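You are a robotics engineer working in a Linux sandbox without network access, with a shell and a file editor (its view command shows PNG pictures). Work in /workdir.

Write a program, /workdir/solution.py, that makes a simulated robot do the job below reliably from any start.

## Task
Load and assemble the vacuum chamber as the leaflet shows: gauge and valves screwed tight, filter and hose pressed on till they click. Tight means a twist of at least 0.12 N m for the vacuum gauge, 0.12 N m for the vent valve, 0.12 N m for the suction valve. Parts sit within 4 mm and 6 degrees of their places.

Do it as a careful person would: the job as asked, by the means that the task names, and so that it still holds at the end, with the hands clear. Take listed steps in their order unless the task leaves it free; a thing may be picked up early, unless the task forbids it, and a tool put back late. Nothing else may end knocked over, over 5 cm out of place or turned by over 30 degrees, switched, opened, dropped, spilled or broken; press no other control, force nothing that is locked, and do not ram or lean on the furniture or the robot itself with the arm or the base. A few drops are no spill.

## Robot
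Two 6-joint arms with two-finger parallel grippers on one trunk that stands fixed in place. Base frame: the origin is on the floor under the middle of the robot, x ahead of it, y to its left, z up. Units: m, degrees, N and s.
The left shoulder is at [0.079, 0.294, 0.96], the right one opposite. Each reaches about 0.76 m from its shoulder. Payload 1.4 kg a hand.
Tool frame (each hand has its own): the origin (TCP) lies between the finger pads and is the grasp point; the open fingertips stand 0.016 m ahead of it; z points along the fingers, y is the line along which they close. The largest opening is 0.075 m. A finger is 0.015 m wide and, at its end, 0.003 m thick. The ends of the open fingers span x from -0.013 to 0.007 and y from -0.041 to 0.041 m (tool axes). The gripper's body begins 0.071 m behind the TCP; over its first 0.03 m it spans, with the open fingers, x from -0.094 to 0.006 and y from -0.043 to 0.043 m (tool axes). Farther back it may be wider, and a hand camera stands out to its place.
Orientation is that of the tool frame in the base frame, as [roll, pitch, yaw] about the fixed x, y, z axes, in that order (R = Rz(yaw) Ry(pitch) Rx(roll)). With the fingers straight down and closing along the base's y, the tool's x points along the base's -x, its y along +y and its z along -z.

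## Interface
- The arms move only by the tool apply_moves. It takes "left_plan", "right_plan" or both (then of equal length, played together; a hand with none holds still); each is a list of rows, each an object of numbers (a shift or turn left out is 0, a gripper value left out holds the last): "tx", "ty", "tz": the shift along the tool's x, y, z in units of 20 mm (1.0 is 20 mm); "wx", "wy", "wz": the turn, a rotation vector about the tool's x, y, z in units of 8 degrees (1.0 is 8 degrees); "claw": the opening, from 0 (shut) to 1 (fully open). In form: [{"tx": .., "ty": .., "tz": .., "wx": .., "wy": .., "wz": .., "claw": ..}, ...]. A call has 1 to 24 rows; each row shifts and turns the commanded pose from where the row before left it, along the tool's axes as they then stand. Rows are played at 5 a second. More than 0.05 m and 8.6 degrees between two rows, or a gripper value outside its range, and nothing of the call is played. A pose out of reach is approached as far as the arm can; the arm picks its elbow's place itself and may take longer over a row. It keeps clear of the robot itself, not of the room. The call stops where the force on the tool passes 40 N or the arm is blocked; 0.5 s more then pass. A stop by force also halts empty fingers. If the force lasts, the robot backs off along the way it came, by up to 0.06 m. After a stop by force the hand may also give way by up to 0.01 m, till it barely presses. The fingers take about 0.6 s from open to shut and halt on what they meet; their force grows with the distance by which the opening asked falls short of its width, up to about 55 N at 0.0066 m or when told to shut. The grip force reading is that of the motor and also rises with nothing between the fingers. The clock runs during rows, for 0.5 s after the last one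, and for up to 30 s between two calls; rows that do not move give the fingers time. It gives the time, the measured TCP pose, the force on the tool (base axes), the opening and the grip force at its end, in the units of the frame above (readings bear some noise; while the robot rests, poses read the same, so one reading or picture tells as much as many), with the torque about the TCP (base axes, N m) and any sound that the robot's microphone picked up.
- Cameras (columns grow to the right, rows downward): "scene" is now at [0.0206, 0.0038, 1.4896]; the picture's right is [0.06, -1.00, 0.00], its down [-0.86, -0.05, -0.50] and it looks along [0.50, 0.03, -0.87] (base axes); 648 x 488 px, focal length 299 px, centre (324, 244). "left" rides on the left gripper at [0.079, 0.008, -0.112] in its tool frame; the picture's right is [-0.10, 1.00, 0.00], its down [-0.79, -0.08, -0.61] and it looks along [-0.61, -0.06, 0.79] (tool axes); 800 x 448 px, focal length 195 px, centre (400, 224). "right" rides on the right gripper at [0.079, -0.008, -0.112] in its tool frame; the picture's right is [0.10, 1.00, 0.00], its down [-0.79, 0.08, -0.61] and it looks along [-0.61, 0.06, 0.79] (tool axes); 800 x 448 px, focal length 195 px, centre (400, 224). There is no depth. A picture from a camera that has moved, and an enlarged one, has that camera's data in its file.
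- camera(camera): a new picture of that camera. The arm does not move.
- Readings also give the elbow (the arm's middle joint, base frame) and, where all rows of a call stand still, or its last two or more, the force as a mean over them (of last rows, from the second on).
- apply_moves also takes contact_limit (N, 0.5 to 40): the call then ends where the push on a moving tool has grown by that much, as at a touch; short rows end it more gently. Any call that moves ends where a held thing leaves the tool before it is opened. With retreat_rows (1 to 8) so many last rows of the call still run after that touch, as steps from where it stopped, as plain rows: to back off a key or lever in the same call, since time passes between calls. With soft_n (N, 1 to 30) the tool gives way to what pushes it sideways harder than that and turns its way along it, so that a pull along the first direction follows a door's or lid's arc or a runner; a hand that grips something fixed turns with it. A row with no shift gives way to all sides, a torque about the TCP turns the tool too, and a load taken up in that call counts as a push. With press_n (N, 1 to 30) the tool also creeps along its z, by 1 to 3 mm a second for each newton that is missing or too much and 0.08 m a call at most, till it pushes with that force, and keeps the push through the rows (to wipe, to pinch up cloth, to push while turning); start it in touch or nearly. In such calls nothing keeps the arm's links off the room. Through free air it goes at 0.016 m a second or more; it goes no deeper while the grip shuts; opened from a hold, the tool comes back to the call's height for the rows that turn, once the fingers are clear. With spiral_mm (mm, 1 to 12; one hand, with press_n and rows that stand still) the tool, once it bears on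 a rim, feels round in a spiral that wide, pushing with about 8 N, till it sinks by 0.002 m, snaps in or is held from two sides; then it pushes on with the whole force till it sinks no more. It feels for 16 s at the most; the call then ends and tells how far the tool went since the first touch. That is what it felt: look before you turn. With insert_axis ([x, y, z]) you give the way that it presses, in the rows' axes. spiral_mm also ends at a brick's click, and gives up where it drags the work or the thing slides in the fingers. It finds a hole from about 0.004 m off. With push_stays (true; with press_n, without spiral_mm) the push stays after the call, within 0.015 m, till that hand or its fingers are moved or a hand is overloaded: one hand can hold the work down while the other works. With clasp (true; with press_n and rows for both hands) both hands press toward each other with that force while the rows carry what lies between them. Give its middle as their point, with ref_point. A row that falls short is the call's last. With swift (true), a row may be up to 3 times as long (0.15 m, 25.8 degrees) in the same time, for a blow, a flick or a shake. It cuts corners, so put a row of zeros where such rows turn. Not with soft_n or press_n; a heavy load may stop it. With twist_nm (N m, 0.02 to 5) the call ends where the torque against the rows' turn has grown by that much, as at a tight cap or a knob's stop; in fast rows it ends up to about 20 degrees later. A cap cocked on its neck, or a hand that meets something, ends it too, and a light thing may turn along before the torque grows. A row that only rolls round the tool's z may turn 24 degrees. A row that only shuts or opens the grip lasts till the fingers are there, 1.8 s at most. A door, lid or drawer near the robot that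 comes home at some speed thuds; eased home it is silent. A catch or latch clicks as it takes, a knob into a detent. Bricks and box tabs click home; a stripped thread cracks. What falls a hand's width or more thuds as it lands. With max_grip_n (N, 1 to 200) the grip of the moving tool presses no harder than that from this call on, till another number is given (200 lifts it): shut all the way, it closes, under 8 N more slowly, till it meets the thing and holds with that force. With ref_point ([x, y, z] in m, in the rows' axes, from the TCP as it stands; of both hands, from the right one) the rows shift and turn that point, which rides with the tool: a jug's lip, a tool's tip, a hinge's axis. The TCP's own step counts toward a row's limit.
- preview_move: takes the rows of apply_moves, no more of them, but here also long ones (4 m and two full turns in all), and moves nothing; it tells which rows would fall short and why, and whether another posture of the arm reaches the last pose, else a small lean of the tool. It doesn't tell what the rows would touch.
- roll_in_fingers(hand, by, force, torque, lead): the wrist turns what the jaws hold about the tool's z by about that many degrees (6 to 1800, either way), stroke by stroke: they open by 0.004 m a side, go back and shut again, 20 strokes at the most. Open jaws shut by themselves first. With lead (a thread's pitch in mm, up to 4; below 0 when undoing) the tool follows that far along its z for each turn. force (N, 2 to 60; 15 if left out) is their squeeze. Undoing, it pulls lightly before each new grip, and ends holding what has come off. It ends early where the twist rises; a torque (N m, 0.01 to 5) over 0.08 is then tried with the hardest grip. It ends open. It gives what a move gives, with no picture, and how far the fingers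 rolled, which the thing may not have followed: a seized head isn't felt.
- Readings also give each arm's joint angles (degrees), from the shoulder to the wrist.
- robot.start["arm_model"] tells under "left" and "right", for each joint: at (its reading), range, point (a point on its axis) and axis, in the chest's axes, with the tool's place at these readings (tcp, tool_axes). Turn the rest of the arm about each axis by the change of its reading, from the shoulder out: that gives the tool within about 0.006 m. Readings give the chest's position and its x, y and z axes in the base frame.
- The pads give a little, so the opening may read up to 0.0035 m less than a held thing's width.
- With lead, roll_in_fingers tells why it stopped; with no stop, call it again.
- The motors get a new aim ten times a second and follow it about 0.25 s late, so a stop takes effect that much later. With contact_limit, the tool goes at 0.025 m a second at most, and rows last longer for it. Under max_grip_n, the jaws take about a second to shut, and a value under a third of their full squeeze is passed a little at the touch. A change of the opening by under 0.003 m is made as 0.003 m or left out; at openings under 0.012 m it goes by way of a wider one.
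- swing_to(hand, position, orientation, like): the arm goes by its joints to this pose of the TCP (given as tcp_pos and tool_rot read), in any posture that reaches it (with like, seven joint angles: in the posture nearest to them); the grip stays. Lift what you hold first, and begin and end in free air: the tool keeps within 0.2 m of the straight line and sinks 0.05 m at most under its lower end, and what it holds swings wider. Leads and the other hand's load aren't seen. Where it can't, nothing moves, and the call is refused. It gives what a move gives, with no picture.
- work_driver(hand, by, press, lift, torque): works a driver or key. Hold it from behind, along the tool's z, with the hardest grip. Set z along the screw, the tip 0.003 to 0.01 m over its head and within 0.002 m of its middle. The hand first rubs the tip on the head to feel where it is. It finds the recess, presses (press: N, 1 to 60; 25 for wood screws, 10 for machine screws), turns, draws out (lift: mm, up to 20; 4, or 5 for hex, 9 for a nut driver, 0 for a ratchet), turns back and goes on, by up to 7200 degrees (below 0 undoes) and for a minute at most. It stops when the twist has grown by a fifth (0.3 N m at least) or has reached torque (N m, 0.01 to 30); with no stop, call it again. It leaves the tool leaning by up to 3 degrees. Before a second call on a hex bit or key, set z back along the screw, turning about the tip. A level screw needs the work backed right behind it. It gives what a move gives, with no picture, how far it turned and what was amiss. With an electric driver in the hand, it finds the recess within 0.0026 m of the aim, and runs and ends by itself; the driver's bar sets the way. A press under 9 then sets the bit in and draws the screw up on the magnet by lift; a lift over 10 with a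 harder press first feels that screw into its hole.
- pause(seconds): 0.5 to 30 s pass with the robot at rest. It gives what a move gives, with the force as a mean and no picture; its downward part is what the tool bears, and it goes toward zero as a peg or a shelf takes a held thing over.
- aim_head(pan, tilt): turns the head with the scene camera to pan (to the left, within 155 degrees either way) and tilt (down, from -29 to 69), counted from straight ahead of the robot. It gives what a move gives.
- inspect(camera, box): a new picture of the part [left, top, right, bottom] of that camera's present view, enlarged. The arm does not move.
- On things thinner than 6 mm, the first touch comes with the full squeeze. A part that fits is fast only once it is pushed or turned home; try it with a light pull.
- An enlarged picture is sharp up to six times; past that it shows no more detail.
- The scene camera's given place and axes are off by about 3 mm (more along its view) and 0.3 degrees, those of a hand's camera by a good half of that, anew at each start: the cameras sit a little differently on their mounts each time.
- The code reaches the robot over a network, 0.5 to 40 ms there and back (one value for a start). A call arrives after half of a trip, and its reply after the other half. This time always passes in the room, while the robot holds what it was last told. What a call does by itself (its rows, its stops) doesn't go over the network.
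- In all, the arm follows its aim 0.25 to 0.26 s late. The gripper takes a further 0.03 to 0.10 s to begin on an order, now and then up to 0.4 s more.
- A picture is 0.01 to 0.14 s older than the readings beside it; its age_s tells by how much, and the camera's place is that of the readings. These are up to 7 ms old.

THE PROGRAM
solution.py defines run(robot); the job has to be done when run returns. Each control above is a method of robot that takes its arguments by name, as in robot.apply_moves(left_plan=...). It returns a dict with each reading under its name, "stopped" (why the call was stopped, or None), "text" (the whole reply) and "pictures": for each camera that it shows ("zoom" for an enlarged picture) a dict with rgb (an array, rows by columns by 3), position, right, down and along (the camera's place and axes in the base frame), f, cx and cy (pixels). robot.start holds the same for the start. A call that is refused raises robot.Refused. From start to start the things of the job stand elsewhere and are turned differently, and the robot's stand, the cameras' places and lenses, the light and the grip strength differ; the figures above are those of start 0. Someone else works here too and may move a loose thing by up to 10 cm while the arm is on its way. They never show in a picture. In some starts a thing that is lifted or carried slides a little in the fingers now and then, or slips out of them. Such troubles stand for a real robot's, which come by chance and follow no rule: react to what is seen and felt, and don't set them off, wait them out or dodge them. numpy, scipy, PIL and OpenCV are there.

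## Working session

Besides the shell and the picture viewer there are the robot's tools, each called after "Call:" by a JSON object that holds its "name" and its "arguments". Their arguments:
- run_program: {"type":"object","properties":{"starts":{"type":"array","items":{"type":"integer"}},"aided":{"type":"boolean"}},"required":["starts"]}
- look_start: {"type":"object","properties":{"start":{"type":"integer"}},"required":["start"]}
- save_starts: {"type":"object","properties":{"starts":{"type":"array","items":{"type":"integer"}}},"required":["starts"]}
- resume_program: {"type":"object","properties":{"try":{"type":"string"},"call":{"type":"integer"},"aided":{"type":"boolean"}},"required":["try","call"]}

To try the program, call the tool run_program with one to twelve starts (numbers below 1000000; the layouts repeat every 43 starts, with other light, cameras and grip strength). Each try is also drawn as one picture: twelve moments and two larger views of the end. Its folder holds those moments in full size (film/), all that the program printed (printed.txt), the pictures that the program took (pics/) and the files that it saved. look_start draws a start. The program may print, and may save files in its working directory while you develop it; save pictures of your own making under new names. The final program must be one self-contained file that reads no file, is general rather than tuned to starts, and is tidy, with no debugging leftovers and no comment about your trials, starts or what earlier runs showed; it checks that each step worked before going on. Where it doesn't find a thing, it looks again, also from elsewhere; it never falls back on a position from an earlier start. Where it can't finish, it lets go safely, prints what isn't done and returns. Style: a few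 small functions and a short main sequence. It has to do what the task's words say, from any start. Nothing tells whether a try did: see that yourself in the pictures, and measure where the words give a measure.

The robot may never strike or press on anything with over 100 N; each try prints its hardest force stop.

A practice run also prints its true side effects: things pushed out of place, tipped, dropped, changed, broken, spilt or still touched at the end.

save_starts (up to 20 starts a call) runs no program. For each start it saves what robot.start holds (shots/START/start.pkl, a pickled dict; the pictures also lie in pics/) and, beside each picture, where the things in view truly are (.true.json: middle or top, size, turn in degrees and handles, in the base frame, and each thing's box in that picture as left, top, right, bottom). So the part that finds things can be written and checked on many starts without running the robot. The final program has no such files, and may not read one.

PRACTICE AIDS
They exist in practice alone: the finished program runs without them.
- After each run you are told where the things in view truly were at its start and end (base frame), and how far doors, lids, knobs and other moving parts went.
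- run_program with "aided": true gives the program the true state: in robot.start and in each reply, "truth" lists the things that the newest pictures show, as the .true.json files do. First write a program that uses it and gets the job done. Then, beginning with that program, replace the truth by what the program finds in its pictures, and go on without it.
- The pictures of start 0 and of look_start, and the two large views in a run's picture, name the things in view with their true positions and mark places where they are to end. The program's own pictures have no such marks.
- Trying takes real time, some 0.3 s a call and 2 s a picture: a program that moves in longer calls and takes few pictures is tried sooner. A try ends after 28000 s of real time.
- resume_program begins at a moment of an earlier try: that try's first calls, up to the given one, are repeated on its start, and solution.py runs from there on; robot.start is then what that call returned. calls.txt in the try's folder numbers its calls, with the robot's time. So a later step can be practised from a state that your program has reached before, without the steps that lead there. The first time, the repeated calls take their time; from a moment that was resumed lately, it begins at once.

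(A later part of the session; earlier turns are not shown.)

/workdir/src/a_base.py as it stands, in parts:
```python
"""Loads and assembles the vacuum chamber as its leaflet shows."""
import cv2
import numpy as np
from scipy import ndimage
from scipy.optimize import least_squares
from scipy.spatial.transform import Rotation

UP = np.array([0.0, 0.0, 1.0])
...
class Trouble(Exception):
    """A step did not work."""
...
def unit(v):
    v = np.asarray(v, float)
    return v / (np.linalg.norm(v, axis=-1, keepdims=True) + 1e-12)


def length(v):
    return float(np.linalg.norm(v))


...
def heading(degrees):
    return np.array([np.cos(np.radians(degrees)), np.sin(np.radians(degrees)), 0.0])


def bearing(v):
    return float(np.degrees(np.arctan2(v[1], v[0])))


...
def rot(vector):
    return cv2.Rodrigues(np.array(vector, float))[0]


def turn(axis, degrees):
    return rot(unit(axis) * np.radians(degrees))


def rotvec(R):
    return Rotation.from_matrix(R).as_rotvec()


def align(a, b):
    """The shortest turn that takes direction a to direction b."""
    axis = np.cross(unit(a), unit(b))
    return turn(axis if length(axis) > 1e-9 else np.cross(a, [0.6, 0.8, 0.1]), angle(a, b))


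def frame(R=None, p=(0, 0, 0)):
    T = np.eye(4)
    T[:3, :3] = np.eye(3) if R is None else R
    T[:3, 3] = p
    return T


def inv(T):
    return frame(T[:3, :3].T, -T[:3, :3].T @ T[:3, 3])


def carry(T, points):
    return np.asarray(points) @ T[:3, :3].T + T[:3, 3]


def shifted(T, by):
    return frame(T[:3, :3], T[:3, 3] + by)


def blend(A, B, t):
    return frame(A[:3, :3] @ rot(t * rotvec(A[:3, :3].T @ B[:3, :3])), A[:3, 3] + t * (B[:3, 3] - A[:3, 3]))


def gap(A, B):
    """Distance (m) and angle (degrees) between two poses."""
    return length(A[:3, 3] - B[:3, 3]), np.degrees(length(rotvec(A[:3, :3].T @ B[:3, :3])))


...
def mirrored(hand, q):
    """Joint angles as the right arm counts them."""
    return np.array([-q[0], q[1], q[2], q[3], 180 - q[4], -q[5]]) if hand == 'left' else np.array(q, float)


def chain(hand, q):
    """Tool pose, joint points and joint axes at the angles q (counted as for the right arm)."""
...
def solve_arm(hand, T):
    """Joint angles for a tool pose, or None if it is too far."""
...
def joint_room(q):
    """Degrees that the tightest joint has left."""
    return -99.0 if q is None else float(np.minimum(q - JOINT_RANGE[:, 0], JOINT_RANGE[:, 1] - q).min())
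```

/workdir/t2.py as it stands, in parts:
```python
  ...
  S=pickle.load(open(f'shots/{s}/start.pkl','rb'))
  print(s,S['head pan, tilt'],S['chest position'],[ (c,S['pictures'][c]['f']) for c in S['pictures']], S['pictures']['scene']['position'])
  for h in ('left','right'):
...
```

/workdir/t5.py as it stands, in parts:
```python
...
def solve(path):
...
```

View /workdir/v/a.png

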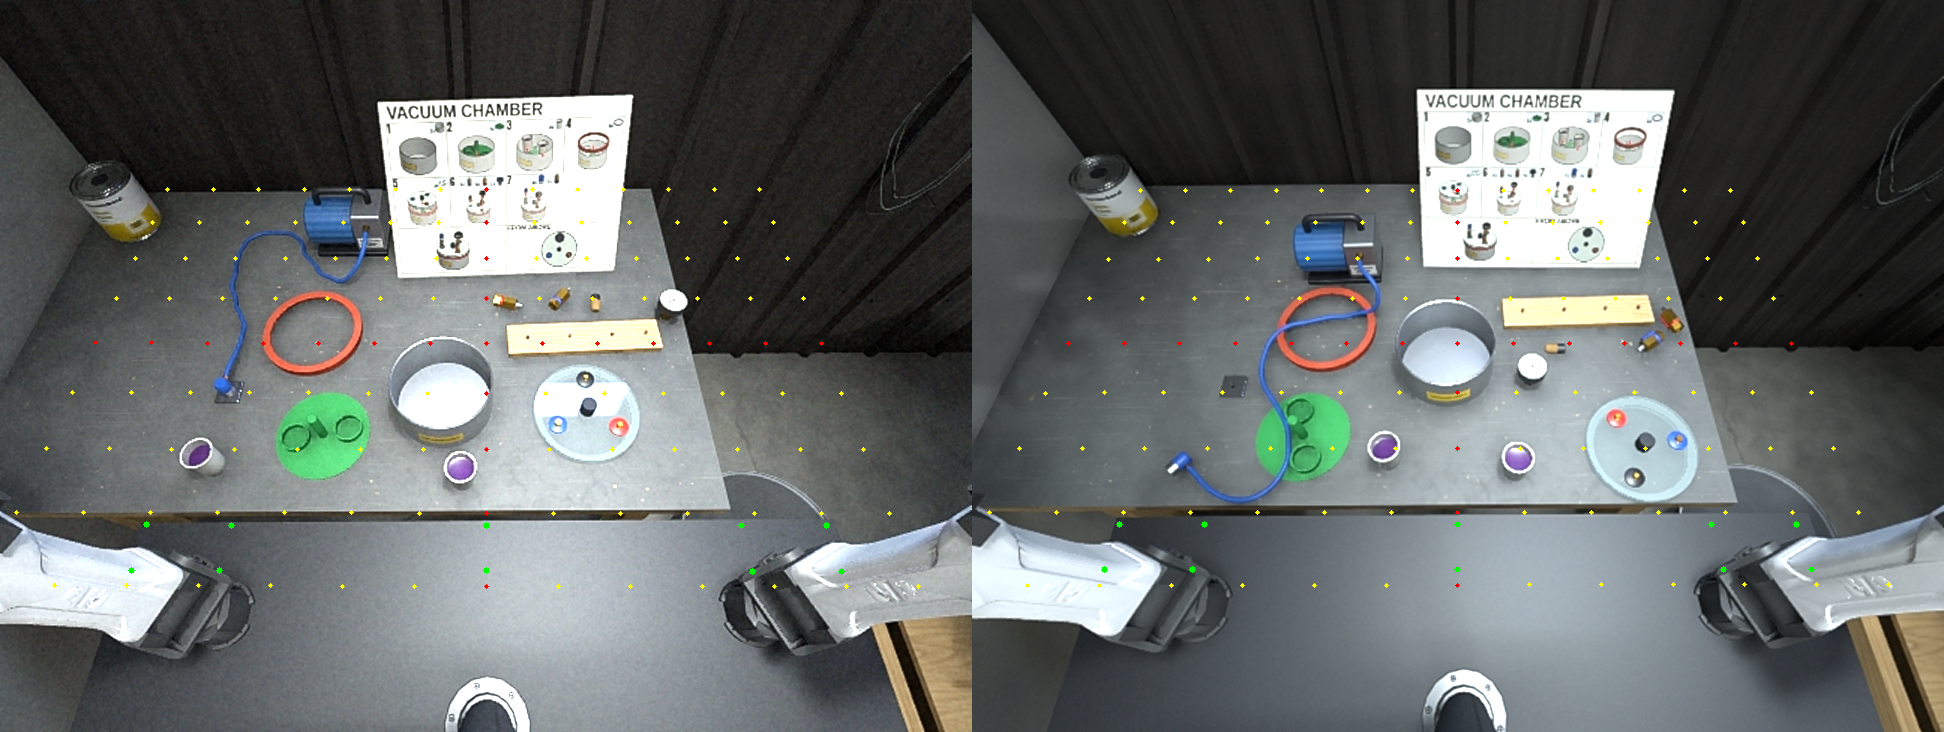

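```bash
cd /workdir; mkdir -p old; cp -r src old/src1; mv t[0-9]*.py refine.py old/; rm src/b_motion.py
python - <<'EOF'
import re
s=open('src/a_base.py').read()
s=s.replace('''import cv2
import numpy as np
from scipy import ndimage
from scipy.optimize import least_squares
from scipy.spatial.transform import Rotation
''','''from functools import lru_cache
from itertools import product

import cv2
import numpy as np
from scipy import ndimage
from scipy.optimize import least_squares
from scipy.spatial import ConvexHull
from scipy.spatial.transform import Rotation
''')
s=s.replace('''def blend(A, B, t):''','''def spun(T, degrees):
    """The pose T turned about its own z."""
    return T @ frame(turn(UP, degrees))


def at(x, y, z=0.0):
    return frame(p=np.array([x, y, z]) / 1000)


def blend(A, B, t):''')
open('src/a_base.py','w').write(s)
EOF
cat > src/c_shapes.py <<'EOF'
# ---------------------------------------------------------------- shapes

# Log brightness, red against green and yellow against blue, each compared with the grey bench: mean and spread.
COLOURS = {
    'grey': ((0, 0, 0), None),
    'black': ((-0.7, 0, 0), (0.3, 0.12, 0.15)),
    'white': ((0.7, 0, 0), (0.3, 0.12, 0.15)),
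    'glass': ((0.3, -0.1, -0.08), (0.25, 0.06, 0.08)),
    'brass': ((0, 0.3, 1.0), (0.8, 0.2, 0.35)),
    'tan': ((0.1, 0.35, 0.6), (0.4, 0.13, 0.2)),
    'wood': ((0.5, 0.2, 0.45), (0.3, 0.1, 0.15)),
    'red': ((0, 1.25, 0.45), (0.7, 0.45, 0.3)),
    'blue': ((0, -0.55, -0.95), (0.7, 0.3, 0.45)),
    'green': ((0, -1.1, 0.2), (0.6, 0.4, 0.3)),
    'purple': ((0, 0.5, -0.7), (0.7, 0.25, 0.3)),
}


def ring_points(radius, z, n, phase=0.0):
    a = np.radians(phase) + np.arange(n) * 2 * np.pi / n
    return np.c_[radius * np.cos(a), radius * np.sin(a), np.full(n, z)]


def planes(corners):
    return np.unique(ConvexHull(corners).equations.round(7), axis=0).astype(np.float32)


def segment(a, b, spacing):
    n = max(1, int(length(b - a) / spacing))
    return np.c_[a + np.outer((np.arange(n) + 0.5) / n, b - a), np.tile(unit(b - a), (n, 1))]


class Solid:
    """A convex piece of one colour, with its corners in metres."""

    def __init__(self, colour, corners):
        self.colour, self.corners = colour, np.array(corners, float)
        self.planes, self.bore = planes(self.corners), None

    def edges(self, eye, spacing):
        """Points on the edges and the edges' directions."""
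        on = np.abs(self.corners @ self.planes[:, :3].T + self.planes[:, 3]) < 1e-5
        pairs = zip(*np.nonzero(np.triu(on.astype(int) @ on.T >= 2, 1)))
        return [segment(self.corners[i], self.corners[j], spacing) for i, j in pairs]

    def distance(self, points):
        outside = (points @ self.planes[:, :3].T + self.planes[:, 3]).max(1)
        return outside if self.bore is None else np.maximum(outside, -(points @ self.bore[:, :3].T + self.bore[:, 3]).max(1))

    def skin(self, spacing):
        """Points all over the surface."""
        points = []
        for corners in self.corners[ConvexHull(self.corners).simplices]:
            n = int(np.ptp(corners, axis=0).max() / spacing) + 1
            points.append(np.array([(i, j, n - i - j) for i in range(n + 1) for j in range(n + 1 - i)]) @ corners / n)
        points = np.vstack([self.corners, *points])
        first = np.unique((points / spacing).round(), axis=0, return_index=True)[1]
        return points[np.union1d(first, np.arange(len(self.corners)))]


class Round(Solid):
    """A cylinder, cone or tube along z; measures in millimetres."""

    def __init__(self, colour, z0, z1, r0, r1=None, bore=0.0, place=np.eye(4)):
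        self.ends = np.array([[z0, r0], [z1, r1 or r0]]) / 1000
        self.place, self.wall, n = place, (r0 - bore) / 1000, 48 if r0 > 50 else 20
        hull = lambda less: carry(place, np.vstack([ring_points((r - less) * (1 + 3.3 / n ** 2), z, n) for z, r in self.ends]))
        super().__init__(colour, hull(0))
        if bore:
            self.bore = planes(hull(self.wall))
            self.bore = self.bore[np.abs(self.bore[:, :3] @ place[:3, 2]) < 0.99]

    def edges(self, eye, spacing):
        found = []
        for z, r in [*self.ends, *(self.ends - [0, self.wall] if self.bore is not None else [])]:
            n = max(12, int(2 * np.pi * r / spacing))
            found.append(np.c_[ring_points(r, z, n), ring_points(1, 0, n, 90)])
        (z0, r0), (z1, r1) = self.ends
        eye = carry(inv(self.place), eye)
        cosine = (r0 + (r1 - r0) * (eye[2] - z0) / (z1 - z0)) / (np.hypot(*eye[:2]) + 1e-9)
        for side in (-1, 1) if abs(cosine) < 1 else ():
            out = heading(bearing(eye) + side * np.degrees(np.arccos(cosine)))
            found.append(segment(out * r0 + UP * z0, out * r1 + UP * z1, spacing))
        return [np.c_[carry(self.place, e[:, :3]), e[:, 3:] @ self.place[:3, :3].T] for e in found]


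def box(colour, x, y, z):
    return Solid(colour, np.array(list(product(x, y, z))) / 1000)


def hexagon(colour, z0, z1, flats, phase=0.0):
    return Solid(colour, np.vstack([ring_points(flats / 3 ** 0.5, z, 6, phase) for z in (z0, z1)]) / 1000)


def span(faces, eye, rays, shrink):
    """Where rays enter and leave a convex piece, and through which faces."""
    toward = rays @ faces[:, :3].T
    t = -(faces[:, :3] @ eye + faces[:, 3] + np.float32(shrink)) / np.where(toward == 0, np.float32(1e-12), toward)
    enter, leave = np.where(toward < 0, t, -9), np.where(toward >= 0, t, 9)
    return enter.max(1), leave.min(1), enter.argmax(1), leave.argmin(1)


def spread(tilt=0.0, yaw=0.0, sideways=0.0, height=0.0):
    """Uncertainty of a pose, from degrees and millimetres."""
    return np.r_[np.radians([tilt, tilt, yaw]), np.array([sideways, sideways, height]) / 1000]


class Body:
    """Something with a pose: a thing made of solids, or a camera."""

    def __init__(self, T, solids=()):
        self.T, self.solids, self.pivot = T, solids, np.zeros(3)
        if solids:
            self.corners = np.vstack([s.corners for s in solids])
            self.pivot = (self.corners.min(0) + self.corners.max(0)) / 2
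            self.radius = np.linalg.norm(self.corners - self.pivot, axis=1).max()

    @property
    def p(self):
        return self.T[:3, 3]

    @property
    def axis(self):
        return self.T[:3, 2]

    @property
    def middle(self):
        return carry(self.T, self.pivot)

    @property
    def hull(self):
        return carry(self.T, self.corners)

    def nudge(self, twist):
        R, middle = rot(twist[:3]), self.middle
        self.T = frame(R, middle + twist[3:] - R @ middle) @ self.T

    def distance(self, points):
        local = carry(inv(self.T), points)
        return np.min([solid.distance(local) for solid in self.solids], axis=0)

    def hit(self, eye, rays, shrink=0.0):
        """Distance, colour and surface normal of what each ray from the eye meets first."""
        eye, rays = np.float32(carry(inv(self.T), eye)), np.float32(rays @ self.T[:3, :3])
        depth, colour, normal = np.full(len(rays), 9.0), np.zeros((len(rays), 3)), np.zeros((len(rays), 3))
        if not (np.linalg.norm(np.cross(rays, self.pivot - eye), axis=1) < self.radius + 0.002).any():
            return depth, colour, normal
        for solid in self.solids:
            t, out, face, _ = span(solid.planes, eye, rays, shrink)
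            facing = solid.planes[face, :3]
            if solid.bore is not None:
                a, b, _, face = span(solid.bore, eye, rays, -shrink)
                hollow = (a < t) & (t < b)
                t, facing = np.where(hollow, b, t), np.where(hollow[:, None], -solid.bore[face, :3], facing)
            first = (t > 0) & (t < out) & (t < depth)
            depth[first], colour[first], normal[first] = t[first], COLOURS[solid.colour][0], facing[first]
        return depth, colour, normal
EOF
cat > src/d_fit.py <<'EOF'
# ---------------------------------------------------------------- pictures, and fitting shapes to them

class Picture:
    def __init__(self, rgb, f, centre, camera):
        self.rgb, self.f, self.centre, self.camera = np.float32(rgb), f, centre, camera
        self.size, self.half = np.array(rgb.shape[1::-1]), None
        smooth = cv2.GaussianBlur(self.rgb, (0, 0), 0.7)
        r, g, b = cv2.split(smooth)
        level = (r + g + b) / 3 + 4 + 0.1 * float(np.median(g[::8, ::8]))
        self.maps = cv2.merge([np.log(level), (r - g) / level, ((r + g) / 2 - b) / level])

    @classmethod
    def of(cls, data):
        axes = Rotation.from_matrix(np.c_[data['right'], data['down'], data['along']]).as_matrix()
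        return cls(data['rgb'], data['f'], np.array([data['cx'], data['cy']]) - 0.5, Body(frame(axes, data['position'])))

    def scale(self, point):
        """Pixels for each metre at this point."""
        return self.f / max(carry(inv(self.camera.T), point)[2], 0.02)

    def reduced(self, point, scale):
        """This picture, halved till it has no more than that scale at the point."""
        if self.scale(point) <= scale or self.size.min() < 60:
            return self
        if self.half is None:
            w, h = self.size // 2
            small = cv2.resize(self.rgb[:2 * h, :2 * w], (w, h), interpolation=cv2.INTER_AREA)
            self.half = Picture(small, self.f / 2, (self.centre - 0.5) / 2, self.camera)
        self.half.camera = self.camera
        return self.half.reduced(point, scale)

    def project(self, points):
        local = carry(inv(self.camera.T), points)
        return self.centre + self.f * local[..., :2] / np.maximum(local[..., 2:], 1e-3)

    def rays(self, pixels):
        pixels = np.asarray(pixels, float)
        return unit(np.concatenate([(pixels - self.centre) / self.f, np.ones_like(pixels[..., :1])], -1) @ self.camera.T[:3, :3].T)

    def on_level(self, pixels, z):
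        rays = self.rays(pixels)
        return self.camera.p + rays * (z - self.camera.p[2]) / np.minimum(rays[..., 2:], -1e-3)

    def inside(self, pixels, border=3):
        return ((pixels > border) & (pixels < self.size - 1 - border)).all(-1)

    def sample(self, pixels):
        return cv2.remap(self.maps, np.float32(pixels), None, cv2.INTER_LINEAR, borderMode=cv2.BORDER_REPLICATE)

    def box_around(self, points):
        """The part of this picture, a sixth of it at least, that shows these points."""
        pixels = np.clip(self.project(points), 0, self.size)
        half = self.size * np.clip((np.ptp(pixels, axis=0) / self.size).max() * 1.25, 1 / 6, 1) / 2
        middle = np.clip((pixels.min(0) + pixels.max(0)) / 2, half, self.size - half)
        return [int(round(x)) for x in (*(middle - half), *(middle + half))]


class Outline:
    """The edges of a body that a picture should show, and the change of colour across each."""

    def __init__(self, picture, body, blockers=()):
        self.picture, self.body = picture, body
        eye, scale = picture.camera.p, picture.scale(body.middle)
        spacing = max(body.radius / 22, 2.5 / scale)
        self.local = np.vstack([e for solid in body.solids for e in solid.edges(carry(inv(body.T), eye), spacing)])
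        self.keep(picture.inside(self.pixels()))
        for other, shrink in [(body, 0.0002 + body.radius / 400)] + [(b, -0.001) for b in blockers if b is not body]:
            sight = self.points() - eye
            self.keep(other.hit(eye, unit(sight), shrink)[0] > np.linalg.norm(sight, axis=1))
        aside = self.normals() * (0.0004 + body.radius / 300) * scale
        (near, behind, a), (far, ahead, b) = [body.hit(eye, picture.rays(self.pixels() + s * aside)) for s in (-1, 1)]
        real = (np.abs(ahead - behind).sum(1) > 0) | ((a * b).sum(1) < 0.8) | (np.abs(near - far) > 0.006)
        self.keep(real)
        self.contrast = (ahead - behind)[real]
        self.weight = np.where(self.contrast.any(1) | (np.maximum(near, far)[real] > 8), 1.0, 0.5)

    def keep(self, mask):
        self.local = self.local[mask]

    def points(self):
        return carry(self.body.T, self.local[:, :3])

    def pixels(self):
        return self.picture.project(self.points())

    def normals(self):
        along = unit(self.picture.project(carry(self.body.T, self.local[:, :3] + 1e-4 * self.local[:, 3:])) - self.pixels())
        return along[:, ::-1] * [1, -1]

    def response(self, reach):
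        """How much each place across each edge, up to reach pixels away, looks like that edge."""
        normals, steps = self.normals(), np.arange(-reach - 1, reach + 2)
        strip = self.pixels()[:, None] + normals[:, None] * steps[:, None]
        along = (normals[:, ::-1] * [1, -1])[:, None]
        colours = sum(self.picture.sample(strip + k * along) for k in (-1.5, 0, 1.5)) / 3
        change = colours[:, 2:] - colours[:, :-2]
        size = np.linalg.norm(change, axis=2)
        wanted = np.maximum((change * unit(self.contrast)[:, None]).sum(2), 0)
        return np.where(self.contrast.any(1)[:, None], 0.2 * size + 0.8 * wanted, 0.7 * size)

    def offsets(self, reach):
        """Pixels from each edge point to the edge that is seen, and how clear that edge is."""
        response = self.response(reach + 1)
        mid, before, after = response[:, 1:-1], response[:, :-2], response[:, 2:]
        steps = np.arange(-reach, reach + 1)
        clear = mid ** 2 / (mid ** 2 + 0.12 ** 2) * (mid >= before) * (mid > after)
        best = np.arange(len(mid)), (clear * mid ** 0.3 * np.exp(-(steps / reach) ** 2)).argmax(1)
        bend = np.minimum(before[best] + after[best] - 2 * mid[best], -1e-6)
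        return steps[best[1]] + np.clip((before[best] - after[best]) / (2 * bend), -0.5, 0.5), clear[best]

    def slopes(self):
        """Pixels across the edge for each metre that its point moves."""
        camera = self.picture.camera
        local, normals = carry(inv(camera.T), self.points()), self.normals()
        slope = np.c_[normals, -(normals * local[:, :2]).sum(1) / local[:, 2]] * self.picture.f / local[:, 2:]
        return slope @ camera.T[:3, :3].T

    def agreement(self):
        """The share of the edges that is seen where it should be."""
        if len(self.local) < 8:
            return 0.0
        offset, clear = self.offsets(3)
        return float((self.weight * clear * np.exp(-(offset / 1.8) ** 2)).sum() / self.weight.sum())


def agreement(picture, body, blockers=()):
    return Outline(picture.reduced(body.middle, 3500), body, blockers).agreement()


def fit(pictures, bodies, doubts, blockers=(), reaches=(5, 2.5, 1.2, 0.6)):
    """Moves the bodies and cameras named in doubts till the outlines lie on edges, sought within each reach (mm) in turn."""
    doubt = np.concatenate(list(doubts.values()))
    moved = np.zeros(len(doubt))
    for millimetres in reaches:
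        outlines = [Outline(p.reduced(b.middle, 6500 / millimetres), b, [*blockers, *bodies]) for p in pictures for b in bodies]
        outlines = [o for o in outlines if len(o.local)]
        for _ in range(4):
            H, g = np.eye(len(doubt)), -moved
            for o in outlines:
                reach = max(2, round(millimetres / 1000 * o.picture.scale(o.body.middle)))
                (offset, clear), slope, points = o.offsets(reach), o.slopes(), o.points()
                J = np.hstack([np.c_[np.cross(points - b.middle, slope), slope] * ((b is o.body) - (b is o.picture.camera))
                               for b in doubts]) * doubt
                w = o.weight * clear / (1 + (2.5 * offset / reach) ** 2) ** 2 / (0.4 * reach) ** 2 * min(1, 60 / len(offset))
                H, g = H + J.T @ (J * w[:, None]), g + J.T @ (w * offset)
            step = np.linalg.solve(H, g)
            moved += step
            for b, twist in zip(doubts, (step * doubt).reshape(-1, 6)):
                b.nudge(twist)
    return outlines
EOF
cat > src/e_parts.py <<'EOF'
# ---------------------------------------------------------------- the parts (measures in millimetres, z up from the foot)

TABLE = 0.74
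PORTS = {'black': (0, 56.2, 3.6), 'blue': (-48.8, -28.2, 5.5), 'red': (48.8, -28.2, 4.5)}
SIDEWAYS = frame(turn([0, 1, 0], 90))
LEVEL = (-15, 0, 15, 30)
ANY_PITCH = range(-180, 180, 10)


class Part(Body):
    """A part of the kit. Each hold is (distance from the axis, height, width); pitches are the hand's leans against the axis."""

    def __init__(self, name, solids, holds=(), pitches=ANY_PITCH, squeeze=45, rests=(0,)):
        super().__init__(None, solids)
        self.name, self.holds, self.pitches, self.squeeze, self.rests = name, holds, pitches, squeeze, rests
        self.skin = np.vstack([solid.skin(0.015) for solid in solids])
        self.base = None


def valve(name, colour):
    solids = [hexagon('brass', 0, 10.5, 20), Round(colour, 11, 15.3, 10.3), hexagon('brass', 15.8, 41.3, 21.1, 30),
              Round('grey', 41.3, 53.8, 3.6), Round(colour, 13, 39, 2, place=at(12.3, 0))]
    return Part(name, solids, [(0, 30, 24)], rests=(91, 0, 65, 115))


def cup(name):
    solids = [Round('grey', 0, 57.7, 18, 22.1, bore=16.7), Round('white', 57.7, 58, 22.6, bore=20.8), Round('purple', 39, 40, 19.3)]
    return Part(name, solids, [(0, 50, 43)], LEVEL, squeeze=10)


def kit():
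    pot = [Round('grey', 2, 6, 79.9), Round('grey', 6, 84.7, 80, bore=77.3), Round('white', 84.7, 85, 80, bore=77.3)]
    carrier = [Round('green', 0.5, 3.8, 75), Round('green', 3.8, 64.5, 7.7), Round('green', 64.5, 68, 7.7, 6.5)]
    carrier += [Round('green', 3.8, 13.3, 22.3, bore=20.2, place=at(x, 0)) for x in (-42, 42)]
    gasket = [Round('red', 0, 10.5, 86.5, bore=82), Round('red', 10.5, 15, 86.5, bore=73.7)]
    lid = [Round('glass', 6.4, 16.8, 86), Round('black', 16.8, 38, 12.5), Round('black', 38, 41, 12.5, 11.2)]
    for colour, (x, y, stud) in PORTS.items():
        lid += [Round(colour, 16.8, 20.5, 14.8, place=at(x, y)), Round('brass', 20.5, 27.6, stud, place=at(x, y))]
    gauge = [hexagon('brass', 0, 13, 20.2), Round('brass', 13, 30, 6), Round('black', 30, 46.1, 24),
             Round('black', 46.1, 47.7, 24, 22.4), Round('white', 47.7, 48, 22.3)]
    air_filter = [Round('black', 0, 13, 8.8, bore=3.8), Round('tan', 13, 29.5, 8.8), Round('tan', 29.5, 34, 8.8, 6)]
    coupler = [Round('grey', 0, 13.5, 10.9, bore=4.4), Round('blue', 13.5, 30, 10.9), Round('blue', 30, 33, 10.9, 9),
               Round('brass', 10, 16, 3.8, place=at(0, 0, 22.2) @ SIDEWAYS)]
    return [Part('pot', pot, [(78.6, 72, 3)], LEVEL),
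            Part('carrier', carrier, [(0, 57, 15.4)], LEVEL, squeeze=30),
            cup('first cup'), cup('second cup'),
            Part('gasket', gasket, [(80, 10, 13)], LEVEL, squeeze=25),
            Part('lid', lid, [(0, 29, 25)], LEVEL, squeeze=55),
            valve('suction valve', 'blue'), valve('vent valve', 'red'),
            Part('gauge', gauge, [(0, 38, 48)], rests=(0, 68, 180, 153)),
            Part('filter', air_filter, [(0, 20, 17.6), (0, 15, 17.6)], rests=(90, 0)),
            Part('coupler', coupler, [(0, 12, 21.8), (0, 22, 21.8)], rests=(90, 0)),
            Part('holder', [box('wood', (-135, 135), (-30, 30), (0, 15))])]
EOF
cat > src/f_arm.py <<'EOF'
# ---------------------------------------------------------------- the arms

FINGER = [[(6, 0, 16), (6, 3, 16), (-8, 0, 16), (-8, 3, 16), (6, 0, -40), (6, 17, -40), (-67, 0, -40), (-67, 17, -40)],
          [(6, 0, -40), (6, 17, -40), (-67, 0, -40), (-67, 17, -40), (-96, 0, -53), (-96, 22, -53),
           (6, 0, -64), (6, 24, -64), (-96, 0, -64), (-96, 24, -64)]]
PALM = [box('black', (-94, 6), (-45, 45), (-101, -60)), box('black', (-78, -10), (-34, 34), (-170, -101)),
        box('black', (58, 98), (-26, 26), (-140, -96)), box('black', (-10, 70), (-18, 18), (-155, -125))]
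LINK_RADIUS = 0.045
SAG = np.array([0, 0, 2.0, 4.8, 5.3, 0])
FRICTION = np.array([0.2, 0.72, -0.5, 0.35, 0.35, 0.28])
HOME = np.array([0, 30, 80, 70, 90, 0.0])
ERROR_SPREAD = np.r_[0.6, 0.6, 0.6, 4, 4, 4, [0.005] * 3, spread(0.25, 0.25, 1.5, 2)]


@lru_cache(None)
def gripper(opening):
    """Solids of the hand at this opening (mm), and points on them."""
    fingers = [Solid('black', (np.array(piece) + [0, opening / 2, 0]) * [1, side, 1] / 1000) for side in (1, -1) for piece in FINGER]
    spacings = [0.006, 0.012, 0.006, 0.012] + [0.018] * len(PALM)
    return fingers + PALM, np.vstack([solid.skin(s) for solid, s in zip(fingers + PALM, spacings)])


def sag(hand, q):
    """Degrees by which the hand's weight bends each joint."""
    T, points, axes = chain(hand, q)
    return SAG * np.cross(carry(T, [-0.03, 0, -0.11]) - points, -UP).__mul__(axes).sum(1)


class Arm:
    """One arm. Its poses are true ones: the readings, corrected by the errors that its camera has shown."""

    def __init__(self, robot, hand):
        self.robot, self.hand, self.load = robot, hand, None
        self.note(robot.start)
        self.aim = self.read
        self.wide = Picture.of(robot.start['pictures'][hand])
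        self.mount = inv(self.read) @ self.wide.camera.T
        self.set_errors(np.zeros(15))

    def note(self, reply):
        get = lambda name: reply[f'{self.hand}_{name}']
        self.read = frame(Rotation.from_euler('xyz', get('tool_rot'), degrees=True).as_matrix(), get('tcp_pos'))
        self.q = mirrored(self.hand, np.delete(get('joint angles'), 2))
        self.width, self.force, self.reply = get('width'), np.array(get('wrist_force')), reply

    def set_errors(self, errors):
        """Offsets of the six joints, a shift of the whole arm, and a twist of the camera on its mount."""
        self.errors, self.offsets = errors, errors[:6]
        self.shift = errors[6:9] + (chain(self.hand, HOME)[0] - chain(self.hand, HOME + errors[:6])[0])[:3, 3]
        self.eye = self.mount @ frame(rot(errors[9:12]), errors[12:])

    def pose(self, q):
        return shifted(chain(self.hand, q + self.offsets + sag(self.hand, q))[0], self.shift)

    def posture(self, T):
        """The joint readings that put the tool truly at T, or None."""
        q = solve_arm(self.hand, shifted(T, -self.shift))
        return None if q is None else q - self.offsets - sag(self.hand, q)

    def corrected(self, q, read):
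        return self.pose(q) @ inv(chain(self.hand, q)[0]) @ read

    @property
    def tool(self):
        return self.corrected(self.q, self.read)

    def bodies(self):
        """The hand and the links, as they block a camera's view."""
        joints = chain(self.hand, self.q)[1]
        links = [Body(frame(align(UP, b - a), a), [Round('white', -40, 1000 * length(b - a) + 30, 1000 * LINK_RADIUS)])
                 for a, b in zip(joints[1:4], joints[2:5])]
        return [Body(self.tool, gripper(round(self.width * 1000))[0]), *links]

    def look(self, points=None):
        """A picture of the hand's camera, enlarged on these points if any are given."""
        self.wide.camera.T = self.tool @ self.eye
        if points is None:
            picture = Picture.of(self.robot.camera(camera=self.hand)['pictures'][self.hand])
        else:
            picture = Picture.of(self.robot.inspect(camera=self.hand, box=self.wide.box_around(points))['pictures']['zoom'])
        picture.camera = Body(self.wide.camera.T)
        return picture

    def play(self, aims, step=0.045, opening=None, **options):
        """Takes the aim through these poses (as they are read); tells why it was stopped, if it was."""
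        poses = [self.aim]
        for T in aims:
            distance, degrees = gap(poses[-1], T)
            n, start = max(1, int(np.ceil(max(distance / step, degrees / 8.3)))), poses[-1]
            poses += [blend(start, T, k / n) for k in range(1, n + 1)]
        claw = {} if opening is None else {'claw': float(np.clip(opening / 0.075, 0, 1))}
        for k in range(0, len(poses) - 1, 24):
            part = poses[k:k + 25]
            moves = [inv(a) @ b for a, b in zip(part, part[1:])]
            values = [np.r_[m[:3, 3] / 0.02, np.degrees(rotvec(m[:3, :3])) / 8].round(5).tolist() for m in moves]
            rows = [dict(zip(('tx', 'ty', 'tz', 'wx', 'wy', 'wz'), v), **claw) for v in values]
            self.note(self.robot.apply_moves(**{self.hand + '_plan': rows}, **options))
            stopped = self.reply['stopped'] or ('out of reach' if 'out of reach' in self.reply['text'] else None)
            if stopped or 'press_n' in options:
                self.aim = self.read
                return stopped
            self.aim = part[-1]

    def aim_for(self, T):
        q = self.posture(T)
        if joint_room(q) < 0:
            raise Trouble(f'a pose is out of the {self.hand} arm\'s reach')
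        return chain(self.hand, q)[0]

    def line(self, goal, step=0.02, **options):
        """Goes straight to the true pose goal."""
        return self.play([self.aim_for(goal)], step, **options)

    def settle(self, goal, tolerance=0.001):
        """Comes to rest exactly at the goal: a dying wiggle of the joints takes up their friction."""
        aim = self.aim_for(goal)
        q = solve_arm(self.hand, aim)
        wiggle = np.r_[np.linspace(2.2, 0.6, 10) * (-1) ** np.arange(10), 0]
        for _ in range(3):
            stopped = self.play([aim] + [chain(self.hand, q + k * FRICTION)[0] for k in wiggle])
            self.aim = self.read
            if stopped or gap(self.read, aim)[0] < tolerance:
                return stopped

    def grip(self, opening, squeeze=200):
        self.play([self.aim] * 2, opening=opening, max_grip_n=squeeze)
EOF
sed -i 's/return SAG \* np.cross(carry(T, \[-0.03, 0, -0.11\]) - points, -UP).__mul__(axes).sum(1)/return SAG * (np.cross(carry(T, [-0.03, 0, -0.11]) - points, -UP) * axes).sum(1)/' src/f_arm.py
```

```text
(no output)
```

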